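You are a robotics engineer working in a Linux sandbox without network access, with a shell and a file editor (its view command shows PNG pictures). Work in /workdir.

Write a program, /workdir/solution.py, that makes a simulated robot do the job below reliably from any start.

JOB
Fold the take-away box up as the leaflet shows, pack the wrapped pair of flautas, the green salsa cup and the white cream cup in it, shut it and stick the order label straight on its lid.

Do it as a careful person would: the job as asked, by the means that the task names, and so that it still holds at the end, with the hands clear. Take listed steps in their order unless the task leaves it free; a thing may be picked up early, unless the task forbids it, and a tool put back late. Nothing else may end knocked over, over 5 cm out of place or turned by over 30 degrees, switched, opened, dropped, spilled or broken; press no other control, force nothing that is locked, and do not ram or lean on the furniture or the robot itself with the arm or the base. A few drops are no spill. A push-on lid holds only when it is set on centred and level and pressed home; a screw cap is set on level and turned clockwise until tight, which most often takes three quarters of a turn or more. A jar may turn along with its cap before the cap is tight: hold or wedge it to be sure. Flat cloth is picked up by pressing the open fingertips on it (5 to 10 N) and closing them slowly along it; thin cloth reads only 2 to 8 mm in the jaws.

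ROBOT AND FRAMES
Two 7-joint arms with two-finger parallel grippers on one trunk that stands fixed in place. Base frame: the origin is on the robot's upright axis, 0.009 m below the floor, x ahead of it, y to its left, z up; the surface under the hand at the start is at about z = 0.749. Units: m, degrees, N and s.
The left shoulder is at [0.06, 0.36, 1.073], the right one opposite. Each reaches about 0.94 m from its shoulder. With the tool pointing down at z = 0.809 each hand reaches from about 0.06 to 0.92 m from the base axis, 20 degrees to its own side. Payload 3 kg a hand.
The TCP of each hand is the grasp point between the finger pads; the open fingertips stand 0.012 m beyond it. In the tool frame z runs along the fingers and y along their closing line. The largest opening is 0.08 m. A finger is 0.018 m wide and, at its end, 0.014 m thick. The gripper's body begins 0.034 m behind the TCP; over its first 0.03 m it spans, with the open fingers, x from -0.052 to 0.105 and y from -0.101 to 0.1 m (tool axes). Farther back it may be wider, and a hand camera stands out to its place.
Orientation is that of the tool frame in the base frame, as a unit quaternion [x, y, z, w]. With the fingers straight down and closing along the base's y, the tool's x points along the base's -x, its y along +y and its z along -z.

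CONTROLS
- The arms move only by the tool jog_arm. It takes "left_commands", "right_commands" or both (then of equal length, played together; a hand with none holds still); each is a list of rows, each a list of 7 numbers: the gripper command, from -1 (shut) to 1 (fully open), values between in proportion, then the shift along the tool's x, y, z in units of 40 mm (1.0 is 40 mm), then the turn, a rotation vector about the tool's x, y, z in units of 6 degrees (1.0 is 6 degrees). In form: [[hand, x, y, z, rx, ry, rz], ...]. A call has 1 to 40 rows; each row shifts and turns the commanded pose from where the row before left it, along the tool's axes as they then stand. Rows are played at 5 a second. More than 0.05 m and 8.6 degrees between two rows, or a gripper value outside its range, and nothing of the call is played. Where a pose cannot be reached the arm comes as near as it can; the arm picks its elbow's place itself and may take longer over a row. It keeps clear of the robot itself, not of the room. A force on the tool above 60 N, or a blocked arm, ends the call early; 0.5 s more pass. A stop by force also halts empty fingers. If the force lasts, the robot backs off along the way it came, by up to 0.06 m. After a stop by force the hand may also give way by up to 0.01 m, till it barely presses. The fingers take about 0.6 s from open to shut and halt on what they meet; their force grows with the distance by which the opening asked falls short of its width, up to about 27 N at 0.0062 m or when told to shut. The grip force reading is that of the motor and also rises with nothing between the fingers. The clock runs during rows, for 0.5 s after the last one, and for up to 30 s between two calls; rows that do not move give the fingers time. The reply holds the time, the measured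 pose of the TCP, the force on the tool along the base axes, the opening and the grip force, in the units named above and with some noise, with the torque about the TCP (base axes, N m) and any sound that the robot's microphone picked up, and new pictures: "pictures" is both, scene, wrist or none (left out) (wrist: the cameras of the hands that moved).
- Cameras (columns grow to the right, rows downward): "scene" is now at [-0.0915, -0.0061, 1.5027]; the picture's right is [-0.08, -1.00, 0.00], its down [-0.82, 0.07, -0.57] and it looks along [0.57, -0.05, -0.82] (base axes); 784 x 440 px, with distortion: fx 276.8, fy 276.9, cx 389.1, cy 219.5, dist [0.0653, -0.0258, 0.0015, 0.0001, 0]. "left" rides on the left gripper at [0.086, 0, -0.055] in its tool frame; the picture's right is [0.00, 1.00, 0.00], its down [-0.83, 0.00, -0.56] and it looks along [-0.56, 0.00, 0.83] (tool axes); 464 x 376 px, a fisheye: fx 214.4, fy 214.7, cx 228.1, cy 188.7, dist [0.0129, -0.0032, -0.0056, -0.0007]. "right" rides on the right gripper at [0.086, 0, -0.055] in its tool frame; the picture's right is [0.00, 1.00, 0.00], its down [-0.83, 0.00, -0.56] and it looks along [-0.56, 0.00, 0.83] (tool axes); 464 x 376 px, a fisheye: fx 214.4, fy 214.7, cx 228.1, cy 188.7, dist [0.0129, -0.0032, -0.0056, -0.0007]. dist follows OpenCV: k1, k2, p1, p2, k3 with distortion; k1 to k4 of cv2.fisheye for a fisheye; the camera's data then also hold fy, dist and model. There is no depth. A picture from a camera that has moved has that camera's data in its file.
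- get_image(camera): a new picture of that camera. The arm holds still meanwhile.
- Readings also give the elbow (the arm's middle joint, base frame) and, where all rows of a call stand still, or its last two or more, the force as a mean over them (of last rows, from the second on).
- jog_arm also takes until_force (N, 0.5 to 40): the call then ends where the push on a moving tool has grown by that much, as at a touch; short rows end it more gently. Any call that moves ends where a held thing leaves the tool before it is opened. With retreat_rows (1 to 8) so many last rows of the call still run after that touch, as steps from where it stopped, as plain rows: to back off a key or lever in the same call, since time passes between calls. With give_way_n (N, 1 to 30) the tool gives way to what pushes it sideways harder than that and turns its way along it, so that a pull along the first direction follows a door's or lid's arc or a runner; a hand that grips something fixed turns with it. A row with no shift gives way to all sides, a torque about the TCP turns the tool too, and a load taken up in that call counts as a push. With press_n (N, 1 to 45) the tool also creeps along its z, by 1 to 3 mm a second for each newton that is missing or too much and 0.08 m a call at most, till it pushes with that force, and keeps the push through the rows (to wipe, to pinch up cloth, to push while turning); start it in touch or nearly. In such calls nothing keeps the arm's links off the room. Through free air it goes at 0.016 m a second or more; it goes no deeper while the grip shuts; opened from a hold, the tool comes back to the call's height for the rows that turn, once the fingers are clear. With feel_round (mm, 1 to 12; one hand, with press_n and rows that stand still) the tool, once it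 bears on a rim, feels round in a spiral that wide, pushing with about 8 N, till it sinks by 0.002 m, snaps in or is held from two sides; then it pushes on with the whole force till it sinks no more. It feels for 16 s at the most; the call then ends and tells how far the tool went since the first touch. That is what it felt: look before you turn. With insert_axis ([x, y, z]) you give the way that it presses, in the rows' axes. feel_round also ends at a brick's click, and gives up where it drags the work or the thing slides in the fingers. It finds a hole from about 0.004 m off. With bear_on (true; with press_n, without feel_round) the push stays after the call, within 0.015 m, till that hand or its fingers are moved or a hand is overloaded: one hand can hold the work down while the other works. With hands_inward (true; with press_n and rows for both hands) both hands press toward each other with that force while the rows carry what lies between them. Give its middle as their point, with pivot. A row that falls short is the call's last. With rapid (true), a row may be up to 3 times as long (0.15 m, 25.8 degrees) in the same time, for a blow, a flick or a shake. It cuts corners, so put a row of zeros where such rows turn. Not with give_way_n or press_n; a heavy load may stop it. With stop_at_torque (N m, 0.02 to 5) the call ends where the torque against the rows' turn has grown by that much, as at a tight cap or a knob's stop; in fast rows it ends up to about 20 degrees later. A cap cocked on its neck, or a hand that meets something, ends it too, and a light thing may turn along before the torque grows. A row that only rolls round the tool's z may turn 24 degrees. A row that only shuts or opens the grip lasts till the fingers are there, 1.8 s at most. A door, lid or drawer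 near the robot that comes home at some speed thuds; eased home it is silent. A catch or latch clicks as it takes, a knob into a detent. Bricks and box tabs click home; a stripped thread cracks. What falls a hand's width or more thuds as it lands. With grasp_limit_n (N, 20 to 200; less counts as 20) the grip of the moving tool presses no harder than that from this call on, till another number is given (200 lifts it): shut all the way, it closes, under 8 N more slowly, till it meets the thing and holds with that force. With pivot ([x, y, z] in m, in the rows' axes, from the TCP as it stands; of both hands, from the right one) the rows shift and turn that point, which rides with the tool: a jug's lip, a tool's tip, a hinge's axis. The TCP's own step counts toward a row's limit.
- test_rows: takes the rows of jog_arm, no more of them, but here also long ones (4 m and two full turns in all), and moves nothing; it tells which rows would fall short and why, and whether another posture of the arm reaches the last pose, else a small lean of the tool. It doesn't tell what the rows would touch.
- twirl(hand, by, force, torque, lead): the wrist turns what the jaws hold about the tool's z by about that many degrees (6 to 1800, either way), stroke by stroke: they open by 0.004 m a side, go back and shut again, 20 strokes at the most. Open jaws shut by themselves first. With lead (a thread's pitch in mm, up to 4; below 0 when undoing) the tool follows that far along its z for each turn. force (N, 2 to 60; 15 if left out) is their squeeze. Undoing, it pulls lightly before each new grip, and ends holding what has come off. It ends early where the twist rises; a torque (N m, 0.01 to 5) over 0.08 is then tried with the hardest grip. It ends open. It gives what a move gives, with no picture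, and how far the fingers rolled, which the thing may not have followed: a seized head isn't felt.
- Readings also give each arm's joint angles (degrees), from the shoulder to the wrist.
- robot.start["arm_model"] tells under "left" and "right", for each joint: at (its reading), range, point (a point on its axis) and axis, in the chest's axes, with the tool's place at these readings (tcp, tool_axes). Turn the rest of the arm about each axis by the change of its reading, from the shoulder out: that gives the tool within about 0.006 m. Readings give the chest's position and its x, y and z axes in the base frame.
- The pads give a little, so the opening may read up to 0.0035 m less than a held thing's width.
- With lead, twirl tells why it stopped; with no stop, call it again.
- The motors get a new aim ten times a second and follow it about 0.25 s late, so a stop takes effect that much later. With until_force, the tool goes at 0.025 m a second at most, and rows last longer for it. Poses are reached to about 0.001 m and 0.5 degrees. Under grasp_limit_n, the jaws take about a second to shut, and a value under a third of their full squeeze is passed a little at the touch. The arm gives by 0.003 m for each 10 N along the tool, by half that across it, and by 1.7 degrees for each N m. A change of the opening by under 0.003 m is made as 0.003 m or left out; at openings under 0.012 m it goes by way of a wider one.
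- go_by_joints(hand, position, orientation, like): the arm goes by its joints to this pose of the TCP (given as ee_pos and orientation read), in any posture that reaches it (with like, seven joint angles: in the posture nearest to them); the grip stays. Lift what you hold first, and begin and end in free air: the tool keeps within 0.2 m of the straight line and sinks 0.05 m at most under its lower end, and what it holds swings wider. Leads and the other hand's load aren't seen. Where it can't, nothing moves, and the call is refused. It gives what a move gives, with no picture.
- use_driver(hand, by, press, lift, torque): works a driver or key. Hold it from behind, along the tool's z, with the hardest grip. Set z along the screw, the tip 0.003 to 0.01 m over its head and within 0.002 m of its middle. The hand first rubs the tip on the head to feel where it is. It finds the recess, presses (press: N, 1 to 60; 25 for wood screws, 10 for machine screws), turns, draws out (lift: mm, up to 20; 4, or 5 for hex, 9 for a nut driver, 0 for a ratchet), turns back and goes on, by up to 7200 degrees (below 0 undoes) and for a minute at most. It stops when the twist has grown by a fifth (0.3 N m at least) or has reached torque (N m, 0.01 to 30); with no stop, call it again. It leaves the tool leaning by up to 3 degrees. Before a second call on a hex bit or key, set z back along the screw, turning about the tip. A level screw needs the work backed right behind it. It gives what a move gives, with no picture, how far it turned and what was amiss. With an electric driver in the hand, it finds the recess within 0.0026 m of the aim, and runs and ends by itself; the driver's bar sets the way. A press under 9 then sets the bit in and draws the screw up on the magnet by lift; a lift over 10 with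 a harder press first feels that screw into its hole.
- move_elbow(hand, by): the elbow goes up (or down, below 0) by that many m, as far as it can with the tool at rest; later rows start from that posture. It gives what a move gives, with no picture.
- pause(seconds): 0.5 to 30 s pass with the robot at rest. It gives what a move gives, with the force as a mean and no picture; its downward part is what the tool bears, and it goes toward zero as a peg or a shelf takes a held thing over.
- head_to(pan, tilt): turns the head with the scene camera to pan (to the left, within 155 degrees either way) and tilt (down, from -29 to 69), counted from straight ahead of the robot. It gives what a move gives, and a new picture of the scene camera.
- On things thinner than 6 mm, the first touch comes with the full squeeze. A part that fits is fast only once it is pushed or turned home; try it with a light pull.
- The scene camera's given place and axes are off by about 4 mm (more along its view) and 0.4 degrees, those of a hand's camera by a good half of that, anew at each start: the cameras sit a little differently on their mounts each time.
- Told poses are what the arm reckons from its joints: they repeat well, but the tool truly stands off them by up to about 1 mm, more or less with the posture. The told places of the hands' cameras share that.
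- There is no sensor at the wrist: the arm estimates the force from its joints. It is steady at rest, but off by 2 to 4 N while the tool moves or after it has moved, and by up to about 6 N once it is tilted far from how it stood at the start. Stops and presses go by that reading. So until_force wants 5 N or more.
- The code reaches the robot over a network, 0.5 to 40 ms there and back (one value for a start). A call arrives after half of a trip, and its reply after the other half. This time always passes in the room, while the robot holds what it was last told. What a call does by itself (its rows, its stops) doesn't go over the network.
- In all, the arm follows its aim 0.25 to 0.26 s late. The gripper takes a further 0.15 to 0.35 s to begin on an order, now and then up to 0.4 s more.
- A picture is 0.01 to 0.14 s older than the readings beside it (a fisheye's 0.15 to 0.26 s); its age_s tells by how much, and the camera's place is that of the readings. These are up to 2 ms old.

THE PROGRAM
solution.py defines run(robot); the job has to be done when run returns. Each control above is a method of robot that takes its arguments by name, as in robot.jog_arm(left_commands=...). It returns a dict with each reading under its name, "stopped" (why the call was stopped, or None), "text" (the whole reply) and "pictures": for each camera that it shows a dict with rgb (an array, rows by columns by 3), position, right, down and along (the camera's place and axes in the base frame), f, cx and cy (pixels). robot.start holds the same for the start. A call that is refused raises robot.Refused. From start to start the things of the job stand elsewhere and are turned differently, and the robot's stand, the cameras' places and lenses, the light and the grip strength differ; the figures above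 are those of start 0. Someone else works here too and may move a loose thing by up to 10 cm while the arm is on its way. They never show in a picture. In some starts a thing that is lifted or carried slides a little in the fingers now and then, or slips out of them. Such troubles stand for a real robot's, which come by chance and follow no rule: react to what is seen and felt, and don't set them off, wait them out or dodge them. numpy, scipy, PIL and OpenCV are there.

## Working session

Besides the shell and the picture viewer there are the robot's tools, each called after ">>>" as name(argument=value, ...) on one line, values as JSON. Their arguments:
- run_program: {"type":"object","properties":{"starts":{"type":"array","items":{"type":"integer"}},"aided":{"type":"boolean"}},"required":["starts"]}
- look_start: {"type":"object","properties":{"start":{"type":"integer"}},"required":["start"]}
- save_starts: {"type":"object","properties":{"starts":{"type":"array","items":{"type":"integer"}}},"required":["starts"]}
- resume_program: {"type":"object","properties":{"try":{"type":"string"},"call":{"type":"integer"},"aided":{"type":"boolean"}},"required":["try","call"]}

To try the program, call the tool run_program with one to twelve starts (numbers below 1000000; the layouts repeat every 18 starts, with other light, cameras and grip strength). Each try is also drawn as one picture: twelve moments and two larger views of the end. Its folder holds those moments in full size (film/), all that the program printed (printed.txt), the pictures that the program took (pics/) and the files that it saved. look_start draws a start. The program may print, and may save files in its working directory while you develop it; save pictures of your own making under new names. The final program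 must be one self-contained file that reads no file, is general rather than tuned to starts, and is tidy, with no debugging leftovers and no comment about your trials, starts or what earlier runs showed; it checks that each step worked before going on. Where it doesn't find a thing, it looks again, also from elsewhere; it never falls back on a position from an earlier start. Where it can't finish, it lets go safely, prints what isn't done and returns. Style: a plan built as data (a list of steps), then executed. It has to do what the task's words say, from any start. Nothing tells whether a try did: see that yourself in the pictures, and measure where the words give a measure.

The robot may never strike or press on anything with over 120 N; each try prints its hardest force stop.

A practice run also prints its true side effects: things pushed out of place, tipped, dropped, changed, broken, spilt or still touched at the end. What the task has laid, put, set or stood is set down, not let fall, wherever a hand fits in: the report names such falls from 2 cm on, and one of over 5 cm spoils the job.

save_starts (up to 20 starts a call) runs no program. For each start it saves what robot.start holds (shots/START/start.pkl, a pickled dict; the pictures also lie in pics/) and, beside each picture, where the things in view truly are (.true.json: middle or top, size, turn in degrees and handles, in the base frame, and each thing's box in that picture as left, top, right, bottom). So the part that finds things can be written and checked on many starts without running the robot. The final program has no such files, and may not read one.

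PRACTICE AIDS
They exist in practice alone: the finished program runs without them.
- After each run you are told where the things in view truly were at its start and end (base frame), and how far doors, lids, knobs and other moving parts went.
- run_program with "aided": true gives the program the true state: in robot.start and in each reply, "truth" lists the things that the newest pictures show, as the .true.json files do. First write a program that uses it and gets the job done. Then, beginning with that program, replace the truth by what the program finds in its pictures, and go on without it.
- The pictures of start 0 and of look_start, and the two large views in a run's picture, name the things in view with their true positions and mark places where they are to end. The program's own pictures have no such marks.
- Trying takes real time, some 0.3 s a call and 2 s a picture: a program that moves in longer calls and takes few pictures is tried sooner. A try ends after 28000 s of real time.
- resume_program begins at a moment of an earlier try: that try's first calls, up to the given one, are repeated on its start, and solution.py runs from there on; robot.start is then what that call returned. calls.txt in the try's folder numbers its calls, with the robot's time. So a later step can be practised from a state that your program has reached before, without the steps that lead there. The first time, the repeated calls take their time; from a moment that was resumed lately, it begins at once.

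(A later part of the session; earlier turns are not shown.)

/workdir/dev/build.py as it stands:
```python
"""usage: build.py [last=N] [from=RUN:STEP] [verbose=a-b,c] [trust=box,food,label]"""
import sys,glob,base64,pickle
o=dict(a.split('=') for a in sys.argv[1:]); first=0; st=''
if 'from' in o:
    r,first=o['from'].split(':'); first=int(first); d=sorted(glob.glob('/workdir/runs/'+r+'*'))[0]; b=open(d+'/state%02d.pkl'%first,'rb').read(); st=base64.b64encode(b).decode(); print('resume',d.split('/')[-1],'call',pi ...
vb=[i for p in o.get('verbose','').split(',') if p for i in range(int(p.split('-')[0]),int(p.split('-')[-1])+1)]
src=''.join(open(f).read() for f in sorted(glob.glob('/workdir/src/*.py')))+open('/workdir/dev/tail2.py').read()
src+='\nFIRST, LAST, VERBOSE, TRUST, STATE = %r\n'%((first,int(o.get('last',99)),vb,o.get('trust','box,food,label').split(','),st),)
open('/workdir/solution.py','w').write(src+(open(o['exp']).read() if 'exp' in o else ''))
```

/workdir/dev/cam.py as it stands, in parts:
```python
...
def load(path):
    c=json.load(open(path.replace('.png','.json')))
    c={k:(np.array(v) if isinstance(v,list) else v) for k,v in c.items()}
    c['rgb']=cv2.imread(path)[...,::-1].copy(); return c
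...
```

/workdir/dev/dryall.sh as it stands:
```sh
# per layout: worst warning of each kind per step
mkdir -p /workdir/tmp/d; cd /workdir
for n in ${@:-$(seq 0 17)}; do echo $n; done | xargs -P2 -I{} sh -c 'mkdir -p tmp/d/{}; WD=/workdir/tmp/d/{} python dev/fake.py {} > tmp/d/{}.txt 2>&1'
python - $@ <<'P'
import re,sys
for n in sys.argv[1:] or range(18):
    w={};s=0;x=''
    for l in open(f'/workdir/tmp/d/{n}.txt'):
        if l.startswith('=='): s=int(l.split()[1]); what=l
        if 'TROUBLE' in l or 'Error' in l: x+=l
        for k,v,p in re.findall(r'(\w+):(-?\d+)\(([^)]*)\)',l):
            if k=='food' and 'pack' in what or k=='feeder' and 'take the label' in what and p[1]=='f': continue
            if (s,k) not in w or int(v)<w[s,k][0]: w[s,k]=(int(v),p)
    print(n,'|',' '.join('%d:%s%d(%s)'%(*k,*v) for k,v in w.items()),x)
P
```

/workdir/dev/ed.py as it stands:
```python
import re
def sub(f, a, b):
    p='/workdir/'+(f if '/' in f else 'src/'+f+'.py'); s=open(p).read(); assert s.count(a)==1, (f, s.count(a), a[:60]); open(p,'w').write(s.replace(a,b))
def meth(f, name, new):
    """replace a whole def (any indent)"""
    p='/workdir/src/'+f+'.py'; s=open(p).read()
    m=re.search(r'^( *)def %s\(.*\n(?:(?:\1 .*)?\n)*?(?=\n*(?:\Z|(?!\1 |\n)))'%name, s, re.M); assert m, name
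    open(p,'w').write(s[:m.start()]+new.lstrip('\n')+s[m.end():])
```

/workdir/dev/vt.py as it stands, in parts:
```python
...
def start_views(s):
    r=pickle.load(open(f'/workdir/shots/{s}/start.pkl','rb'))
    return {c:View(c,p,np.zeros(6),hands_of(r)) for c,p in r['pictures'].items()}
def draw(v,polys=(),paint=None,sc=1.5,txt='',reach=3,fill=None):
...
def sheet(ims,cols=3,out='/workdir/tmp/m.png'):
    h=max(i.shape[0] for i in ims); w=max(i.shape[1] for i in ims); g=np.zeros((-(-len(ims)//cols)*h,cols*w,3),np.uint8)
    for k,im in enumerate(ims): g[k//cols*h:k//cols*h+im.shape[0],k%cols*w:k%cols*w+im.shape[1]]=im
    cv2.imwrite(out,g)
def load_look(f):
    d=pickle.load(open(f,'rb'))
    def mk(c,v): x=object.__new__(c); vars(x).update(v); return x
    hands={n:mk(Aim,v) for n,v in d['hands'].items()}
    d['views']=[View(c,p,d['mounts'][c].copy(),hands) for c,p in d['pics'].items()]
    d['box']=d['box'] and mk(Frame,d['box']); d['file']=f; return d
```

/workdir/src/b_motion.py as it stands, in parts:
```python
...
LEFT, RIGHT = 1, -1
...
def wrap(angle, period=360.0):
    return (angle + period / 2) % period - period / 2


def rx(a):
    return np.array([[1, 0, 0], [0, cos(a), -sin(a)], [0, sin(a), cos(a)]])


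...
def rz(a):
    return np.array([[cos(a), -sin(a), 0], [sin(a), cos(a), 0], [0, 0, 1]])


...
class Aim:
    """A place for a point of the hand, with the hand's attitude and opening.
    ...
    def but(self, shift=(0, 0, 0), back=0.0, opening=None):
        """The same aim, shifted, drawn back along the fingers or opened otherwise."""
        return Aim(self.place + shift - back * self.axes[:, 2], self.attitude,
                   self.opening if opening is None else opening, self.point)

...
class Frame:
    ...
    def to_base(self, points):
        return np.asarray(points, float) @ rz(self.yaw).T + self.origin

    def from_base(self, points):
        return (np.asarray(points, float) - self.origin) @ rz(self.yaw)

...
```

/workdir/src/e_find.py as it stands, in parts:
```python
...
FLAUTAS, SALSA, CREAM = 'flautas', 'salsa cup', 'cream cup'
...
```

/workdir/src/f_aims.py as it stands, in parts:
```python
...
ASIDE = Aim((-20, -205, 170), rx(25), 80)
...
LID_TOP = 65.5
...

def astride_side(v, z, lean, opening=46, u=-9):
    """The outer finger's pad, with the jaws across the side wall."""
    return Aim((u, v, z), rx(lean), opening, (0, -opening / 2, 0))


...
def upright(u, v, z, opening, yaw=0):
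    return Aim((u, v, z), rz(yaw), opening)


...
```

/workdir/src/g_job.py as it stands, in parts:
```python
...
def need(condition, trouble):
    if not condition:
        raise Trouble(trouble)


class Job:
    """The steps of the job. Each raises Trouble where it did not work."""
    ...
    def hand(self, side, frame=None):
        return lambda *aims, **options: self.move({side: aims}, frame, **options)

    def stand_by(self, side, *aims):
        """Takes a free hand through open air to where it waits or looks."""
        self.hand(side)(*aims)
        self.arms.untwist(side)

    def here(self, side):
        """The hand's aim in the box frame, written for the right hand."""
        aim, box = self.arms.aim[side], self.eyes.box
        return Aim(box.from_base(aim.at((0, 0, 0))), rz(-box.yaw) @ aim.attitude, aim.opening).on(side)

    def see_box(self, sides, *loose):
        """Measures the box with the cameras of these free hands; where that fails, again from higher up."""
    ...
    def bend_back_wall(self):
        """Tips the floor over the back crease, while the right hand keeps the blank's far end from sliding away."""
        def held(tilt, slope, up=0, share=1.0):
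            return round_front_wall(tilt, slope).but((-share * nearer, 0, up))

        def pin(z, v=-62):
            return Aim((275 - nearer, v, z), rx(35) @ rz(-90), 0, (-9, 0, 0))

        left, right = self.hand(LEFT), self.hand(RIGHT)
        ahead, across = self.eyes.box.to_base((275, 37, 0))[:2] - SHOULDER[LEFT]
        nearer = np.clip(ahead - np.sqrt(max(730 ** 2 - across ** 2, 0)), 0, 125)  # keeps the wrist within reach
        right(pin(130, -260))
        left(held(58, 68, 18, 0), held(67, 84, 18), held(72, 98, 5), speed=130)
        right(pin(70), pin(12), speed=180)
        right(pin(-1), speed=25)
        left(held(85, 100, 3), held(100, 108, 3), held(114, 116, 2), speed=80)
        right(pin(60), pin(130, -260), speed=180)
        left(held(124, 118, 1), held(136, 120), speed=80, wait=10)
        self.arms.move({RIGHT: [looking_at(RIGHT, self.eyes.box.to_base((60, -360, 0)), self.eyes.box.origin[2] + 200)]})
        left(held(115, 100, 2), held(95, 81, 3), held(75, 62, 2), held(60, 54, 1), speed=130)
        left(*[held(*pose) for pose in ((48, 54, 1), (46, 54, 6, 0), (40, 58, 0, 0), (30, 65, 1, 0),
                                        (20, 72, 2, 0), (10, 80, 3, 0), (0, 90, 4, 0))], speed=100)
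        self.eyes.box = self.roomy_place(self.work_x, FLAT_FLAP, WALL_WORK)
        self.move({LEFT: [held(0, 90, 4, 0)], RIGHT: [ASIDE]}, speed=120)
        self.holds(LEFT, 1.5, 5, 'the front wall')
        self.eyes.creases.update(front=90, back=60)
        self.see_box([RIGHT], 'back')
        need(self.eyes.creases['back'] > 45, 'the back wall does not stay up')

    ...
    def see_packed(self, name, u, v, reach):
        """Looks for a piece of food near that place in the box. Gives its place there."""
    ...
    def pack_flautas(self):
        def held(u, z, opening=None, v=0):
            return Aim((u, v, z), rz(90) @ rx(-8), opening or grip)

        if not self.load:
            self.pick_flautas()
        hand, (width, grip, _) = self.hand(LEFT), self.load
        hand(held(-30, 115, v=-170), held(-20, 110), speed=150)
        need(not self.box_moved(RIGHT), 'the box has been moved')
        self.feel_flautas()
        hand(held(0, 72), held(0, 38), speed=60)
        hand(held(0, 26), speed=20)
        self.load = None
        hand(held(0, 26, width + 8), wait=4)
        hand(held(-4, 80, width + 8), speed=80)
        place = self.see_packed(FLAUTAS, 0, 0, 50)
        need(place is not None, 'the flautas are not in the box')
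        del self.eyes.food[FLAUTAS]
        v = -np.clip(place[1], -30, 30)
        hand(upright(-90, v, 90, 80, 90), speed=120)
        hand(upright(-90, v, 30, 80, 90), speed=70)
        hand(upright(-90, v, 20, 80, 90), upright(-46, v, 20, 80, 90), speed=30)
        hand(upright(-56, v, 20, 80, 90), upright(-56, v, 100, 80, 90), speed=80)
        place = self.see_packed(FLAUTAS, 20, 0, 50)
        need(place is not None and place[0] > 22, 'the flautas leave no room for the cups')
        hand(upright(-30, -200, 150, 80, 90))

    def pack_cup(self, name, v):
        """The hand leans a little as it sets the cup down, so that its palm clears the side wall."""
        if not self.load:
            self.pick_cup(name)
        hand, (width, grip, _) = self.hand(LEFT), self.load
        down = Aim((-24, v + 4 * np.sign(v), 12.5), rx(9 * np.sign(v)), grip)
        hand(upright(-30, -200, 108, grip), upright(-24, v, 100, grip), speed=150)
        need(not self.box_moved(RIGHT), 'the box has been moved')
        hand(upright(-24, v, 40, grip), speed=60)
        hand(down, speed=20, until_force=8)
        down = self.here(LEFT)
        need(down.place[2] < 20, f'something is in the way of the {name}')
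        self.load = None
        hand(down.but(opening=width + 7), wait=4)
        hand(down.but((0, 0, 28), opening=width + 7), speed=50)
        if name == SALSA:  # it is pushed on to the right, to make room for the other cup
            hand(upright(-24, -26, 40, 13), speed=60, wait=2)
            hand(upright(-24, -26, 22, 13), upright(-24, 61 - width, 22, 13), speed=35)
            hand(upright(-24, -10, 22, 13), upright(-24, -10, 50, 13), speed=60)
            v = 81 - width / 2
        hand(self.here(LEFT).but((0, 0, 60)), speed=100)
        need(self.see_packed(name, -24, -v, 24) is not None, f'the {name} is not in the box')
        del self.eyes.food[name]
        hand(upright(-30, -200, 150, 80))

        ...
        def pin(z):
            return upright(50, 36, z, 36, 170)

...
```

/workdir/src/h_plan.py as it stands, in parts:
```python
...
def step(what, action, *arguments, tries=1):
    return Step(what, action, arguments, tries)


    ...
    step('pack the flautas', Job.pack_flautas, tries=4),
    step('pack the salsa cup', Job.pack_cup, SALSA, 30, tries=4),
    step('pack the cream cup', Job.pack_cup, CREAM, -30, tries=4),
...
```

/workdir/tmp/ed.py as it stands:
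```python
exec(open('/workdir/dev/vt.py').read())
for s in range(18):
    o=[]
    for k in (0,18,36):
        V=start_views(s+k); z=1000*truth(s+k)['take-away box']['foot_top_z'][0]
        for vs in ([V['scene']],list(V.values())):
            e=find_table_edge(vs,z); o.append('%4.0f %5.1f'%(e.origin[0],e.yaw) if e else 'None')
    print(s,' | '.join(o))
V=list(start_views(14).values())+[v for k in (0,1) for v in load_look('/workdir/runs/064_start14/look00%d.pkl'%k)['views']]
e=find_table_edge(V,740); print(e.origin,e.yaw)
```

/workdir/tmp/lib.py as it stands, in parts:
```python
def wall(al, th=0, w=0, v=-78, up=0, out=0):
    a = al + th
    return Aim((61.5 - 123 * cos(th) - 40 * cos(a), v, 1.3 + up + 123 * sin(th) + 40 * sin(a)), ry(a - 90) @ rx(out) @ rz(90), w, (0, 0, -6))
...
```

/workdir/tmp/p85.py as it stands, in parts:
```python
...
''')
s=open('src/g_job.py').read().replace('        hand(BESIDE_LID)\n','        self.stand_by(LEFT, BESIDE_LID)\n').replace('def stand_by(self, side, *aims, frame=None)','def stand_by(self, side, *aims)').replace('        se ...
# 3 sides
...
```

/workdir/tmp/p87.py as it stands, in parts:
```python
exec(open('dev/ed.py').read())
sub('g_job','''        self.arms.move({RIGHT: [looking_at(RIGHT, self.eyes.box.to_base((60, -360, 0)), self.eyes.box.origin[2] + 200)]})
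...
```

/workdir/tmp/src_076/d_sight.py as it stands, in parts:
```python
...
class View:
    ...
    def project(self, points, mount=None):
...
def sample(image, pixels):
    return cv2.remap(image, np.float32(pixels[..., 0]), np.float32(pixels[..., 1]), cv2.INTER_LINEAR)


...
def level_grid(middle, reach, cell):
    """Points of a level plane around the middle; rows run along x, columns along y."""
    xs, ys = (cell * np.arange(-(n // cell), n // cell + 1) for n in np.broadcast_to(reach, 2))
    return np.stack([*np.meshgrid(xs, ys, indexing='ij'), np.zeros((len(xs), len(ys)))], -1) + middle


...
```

```bash
cd /workdir
python - <<'EOF'
exec(open('dev/ed.py').read())
sub('g_job','        right(pin(130, -260))\n','        self.stand_by(RIGHT, pin(130, -260))\n')
s=open('src/g_job.py').read(); a=s.index("        place = self.see_packed(FLAUTAS, 0, 0, 50)"); b=s.index("    def pack_cup")
s=s[:a]+'''        need(self.see_packed(FLAUTAS, 0, 0, 50) is not None, 'the flautas are not in the box')
        del self.eyes.food[FLAUTAS]

    def push_flautas(self):
        """A finger pushes the flautas to the back wall, while the right hand holds the box down."""
        left, right = self.hand(LEFT), self.hand(RIGHT)
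        self.stand_by(RIGHT, ASIDE)
        self.see_box([RIGHT])
        place = self.see_packed(FLAUTAS, 0, 0, 50)
        need(place is not None, 'the flautas are not in the box')
        v = -np.clip(place[1], -20, 30)
        right(on_side_wall(130).but((0, -70, 0)), on_side_wall(80))
        right(on_side_wall(56), speed=15, until_force=8)
        right(self.here(RIGHT).but((0, 0, -2)), wait=1)
        left(upright(-90, v, 90, 80, 90), speed=120)
        left(upright(-90, v, 30, 80, 90), speed=70)
        left(upright(-90, v, 20, 80, 90), upright(-46, v, 20, 80, 90), speed=30)
        left(upright(-56, v, 20, 80, 90), upright(-56, v, 100, 80, 90), speed=80)
        self.stand_by(RIGHT, on_side_wall(90), on_side_wall(130).but((0, -70, 0)), ASIDE)
        self.see_box([RIGHT])
        place = self.see_packed(FLAUTAS, 20, 0, 50)
        need(place is not None and place[0] > 24, 'the flautas leave no room for the cups')
        left(upright(-30, -200, 150, 80, 90))

'''+s[b:]; open('src/g_job.py','w').write(s)
sub('f_aims','def astride_side(','''def on_side_wall(z):
    """The open fingers, lying across the top of the side wall."""
    return Aim((-2, -97, z), rx(62) @ rz(-90), 70, (-9, 0, -10))


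def astride_side(''')
sub('h_plan',"    step('pack the salsa cup'","    step('push the flautas to the back', Job.push_flautas, tries=3),\n    step('pack the salsa cup'")
EOF
python dev/build.py trust= last=27 && sh dev/dryall.sh 2>&1 | tail -40
```

```text
0 | 2:platform5(lfB) 5:joint1(r4) 5:IK-7() 7:feeder12(rw7) 27:joint4(l4) 
1 |  
2 | 7:feeder-4(rw7) 
3 | 25:joint1(l4) 25:IK-18() 
4 | 7:joint1(r5) 7:IK-1() 
5 | 5:joint3(r4) 7:feeder8(rw7) 
6 | 2:platform6(lbody) 27:joint1(l4) 27:IK-2() 
7 |  
8 |  
9 | 7:feeder10(rw7) 
10 |  
11 |  
12 | 7:feeder10(rw7) 
13 | 7:joint1(r5) 7:arms7(w5/w5) 7:IK-15() 8:arms0(w5/w5) 
14 | 7:feeder8(rw7) 
15 |  
16 |  
17 |  
```

View /workdir/runs/087_start14/film.png

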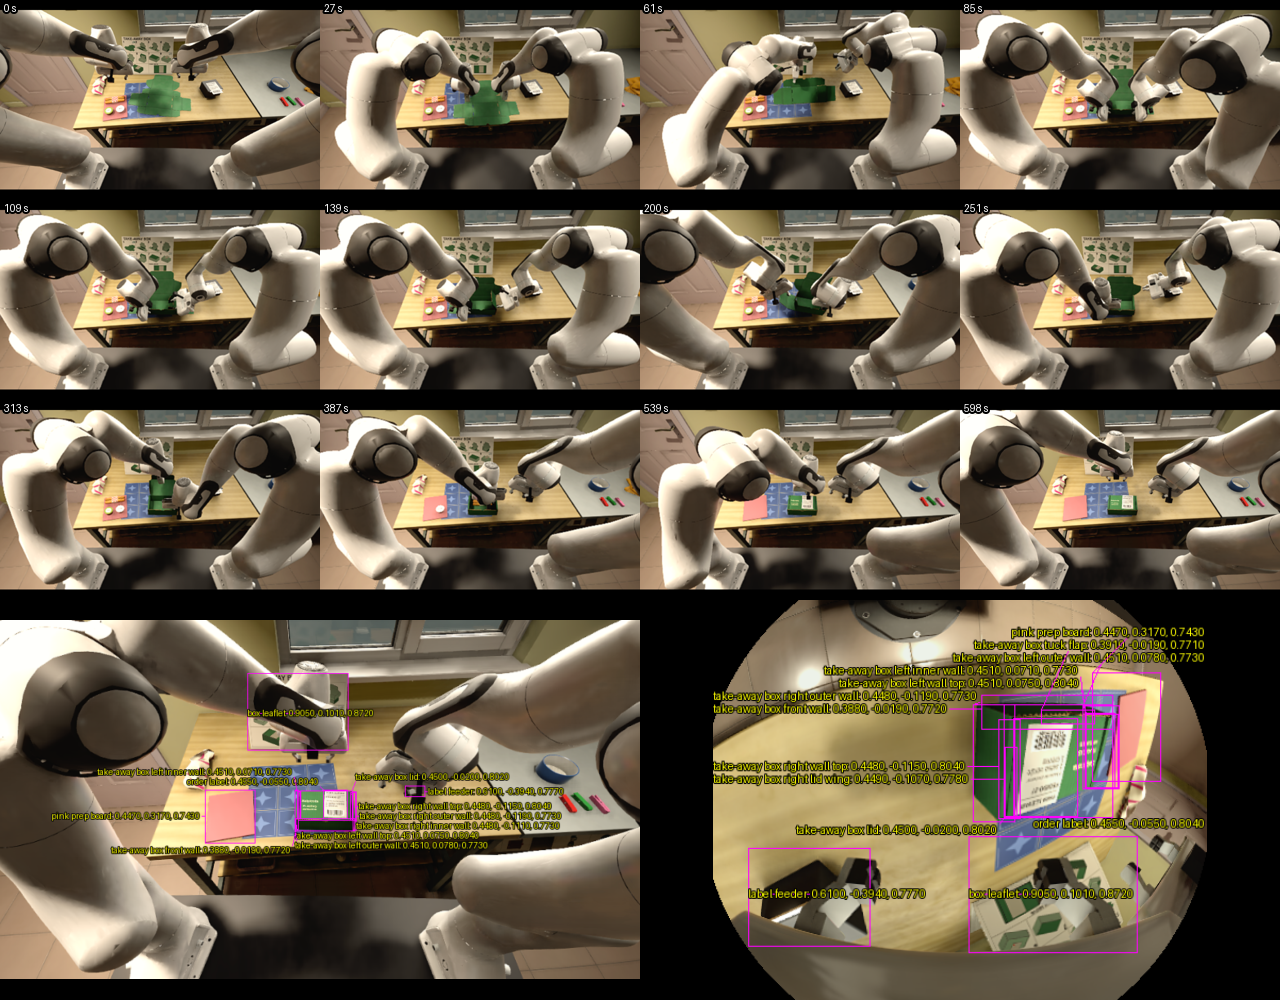

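```bash
cd /workdir && python - <<'EOF'
import json,glob,pickle
d=json.load(open(glob.glob('shots/0/pics/*scene*.true.json')[0]))
print([k for k in d]); 
for t in d['things']:
    if 'label' in t['name'] or 'goal' in t['name'] or 'inside' in t['name']: print(t)
d=pickle.load(open(sorted(glob.glob('runs/087_start14/look*.pkl'))[-1],'rb')); print(d['T'].get('order label'))
EOF
ls tmp/*.png | head -30
```

```text
['time_s', 'things']
{'name': 'take-away box inside', 'top': [0.391, -0.081, 0.752], 'size': [0.152, 0.096], 'yaw': -80.0}
{'name': 'order label', 'centre': [0.407, -0.47, 0.824], 'size': [0.076, 0.114, 0.0], 'yaw': -85.0, 'tilt': 0, 'foot_top_z': [0.823, 0.824], 'box': [506, 188, 546, 220]}
{'name': 'order label', 'centre': [0.455, -0.055, 0.804], 'size': [0.076, 0.114, 0.0], 'yaw': -92.0, 'tilt': 2, 'foot_top_z': [0.801, 0.806]}
tmp/g.png
tmp/layouts.png
tmp/m.png
tmp/s0.png
tmp/s1.png
tmp/s2.png
tmp/s3.png
tmp/s4.png
tmp/s5.png
```

```bash
cd /workdir && cat > tmp/v7.py <<'EOF'
exec(open('/workdir/dev/vt.py').read())
ims=[]
for r in ('087_start14','087_start10'):
    d=load_look(sorted(glob.glob('runs/%s/look*.pkl'%r))[-1]); v=d['views'][0]
    g=d['box'].to_base(level_grid((0,0,LID_TOP),(85,115),.4))
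    ims.append(np.uint8(sample(np.float32(v.lens['rgb']),v.project(g)))[::-1,::-1,::-1])
best=None
for f in glob.glob('runs/087*/look*.pkl'):
    d=pickle.load(open(f,'rb')); t=d['T'].get('box leaflet')
    if not t: continue
    for c,p in d['pics'].items():
        r=np.array(t['centre'])-p['position']; n=np.linalg.norm(r); ca=r@p['along']/n
        if ca>.6 and (best is None or n<best[0]): best=(n,f,c,t)
print(best); d=load_look(best[1]); v=[v for v in d['views'] if v.camera==best[2]][0]
x,y=np.int32(v.project(1000*np.array(best[3]['centre'])))
ims.append(cv2.resize(np.uint8(v.lens['rgb'])[max(y-100,0):y+50,max(x-110,0):x+110][::-1,::-1,::-1],None,fx=2.6,fy=2.6,interpolation=cv2.INTER_CUBIC))
v=start_views(0)['scene']; ims.append(cv2.resize(np.uint8(v.lens['rgb'])[80:160,330:440,::-1],None,fx=5,fy=5,interpolation=cv2.INTER_CUBIC))
sheet(ims,2)
EOF
python tmp/v7.py
```

```text
(np.float64(0.5320385888260362), 'runs/087_start9/look003.pkl', 'left', {'name': 'box leaflet', 'centre': [0.896, -0.093, 0.88], 'size': [0.42, 0.193, 0.265], 'yaw': -101.0, 'tilt': 0, 'foot_top_z': [0.747, 1.013]})
```

View /workdir/tmp/m.png

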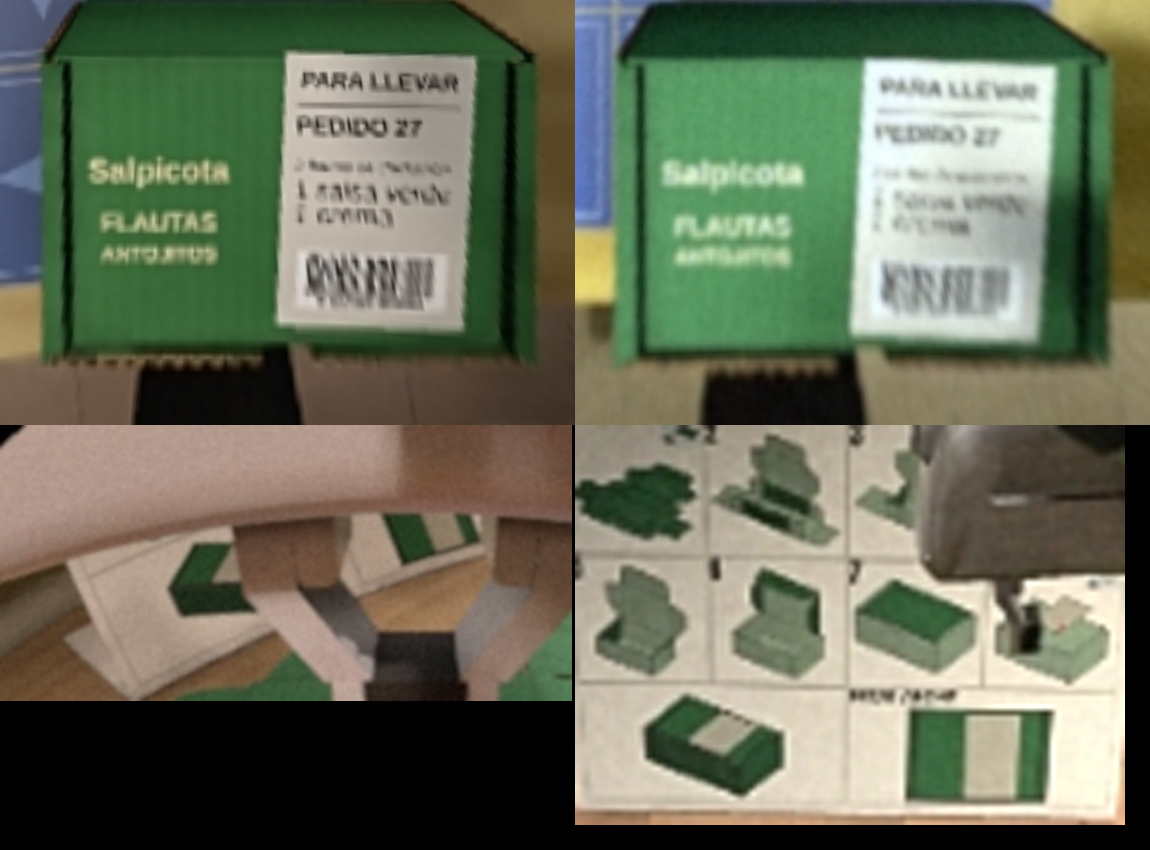

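```bash
cd /workdir && cat > tmp/v8.py <<'EOF'
exec(open('/workdir/dev/vt.py').read())
ims=[]
for f in sorted(glob.glob('runs/08[57]*/look0[34]*.pkl')):
    d=pickle.load(open(f,'rb'))
    if 'lay' in d['step'][1] and d['hands']['right']['opening']<5 and '085_start1/' not in f:
        d=load_look(f); t=d['T'].get('order label'); print(f, d['box'].from_base(1000*np.array(t['centre'])), wrap(t['yaw']+90-d['box'].yaw,180), t['tilt'], 1000*np.array(t['foot_top_z'])-d['box'].origin[2], t['size'])
        if len(ims)<4: ims+=[draw(v,sc=1.3) for v in d['views']]
sheet(ims,2)
EOF
python tmp/v8.py; for d in runs/08[57]*; do grep -A2 "press the label" $d/log.txt | tail -1; done
```

```text
runs/085_start0/look041.pkl [ 10.2 -36.1 103.9] -0.2861846023026544 20 [ 83.9 123.9] [0.076, 0.114, 0.0]
runs/085_start3/look041.pkl [ 12.  -36.2 104.2] -0.9344722012662601 21 [ 83.2 124.2] [0.076, 0.114, 0.0]
runs/085_start4/look042.pkl [ 13.2 -36.1 106.7] -1.6605467381461523 20 [ 86.7 126.7] [0.076, 0.114, 0.0]
runs/085_start6/look041.pkl [  9.5 -38.9 104.5] -0.5111824670675702 20 [ 84.5 124.5] [0.076, 0.114, 0.0]
runs/085_start7/look041.pkl [ 12.7 -36.  104.6] -0.9056600912797279 20 [ 85.6 124.6] [0.076, 0.114, 0.0]
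runs/087_start1/look045.pkl [  9.7 -36.3 105.1] -0.21968699238883005 21 [ 85.1 125.1] [0.076, 0.114, 0.0]
runs/087_start10/look043.pkl [ 10.4 -38.  105. ] -1.1572923295069302 20 [ 85. 124.] [0.076, 0.114, 0.0]
runs/087_start11/look041.pkl [ 10.3 -36.9 104.8] -0.024888966961952974 20 [ 84.8 124.8] [0.076, 0.114, 0.0]
runs/087_start12/look043.pkl [ 11.  -35.8 105.3] -0.13810671344954528 21 [ 85.3 125.3] [0.076, 0.114, 0.0]
runs/087_start13/look041.pkl [ 11.4 -36.  104.9] -0.5778772246508765 20 [ 84.9 124.9] [0.076, 0.114, 0.0]
runs/087_start14/look041.pkl [  9.7 -36.6 104.1] -0.9984511167192096 21 [ 84.1 124.1] [0.076, 0.114, 0.0]
runs/087_start9/look041.pkl [  9.6 -36.4 104.6] -0.7860018529973161 20 [ 84.6 124.6] [0.076, 0.114, 0.0]
   label [421 -17 -1] err [ 0.6 -1.5 -0.5]
   label None 
   label [450 -24 -1] err [-0.4 -0.6  0.2]
   label [447 82 -2] err [-9.4 -0.8  0.1]
   label [438 31 -2] err [-0.6 -0.9 -0.7]
   label [479 -53 -2] err [-0.8 -0.6 -0.1]
   label [451 -88 -1] err [-0.5 -1.2 -0.2]
   label [447 -59 -3] err [-1.2 -1.6  0. ]
   label [444 -56 -1] err [-0.5 -1.1  0.2]
   label [507 -22 -1] err [-1.  -1.9  0.1]
   label [459 -13 -2] err [-1.  -0.9 -0.6]
   label [452 -55 -3] err [-1.8 -0.7 -0.7]
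   label [451 10 -2] err [-0.5  0.7 -0.7]
```

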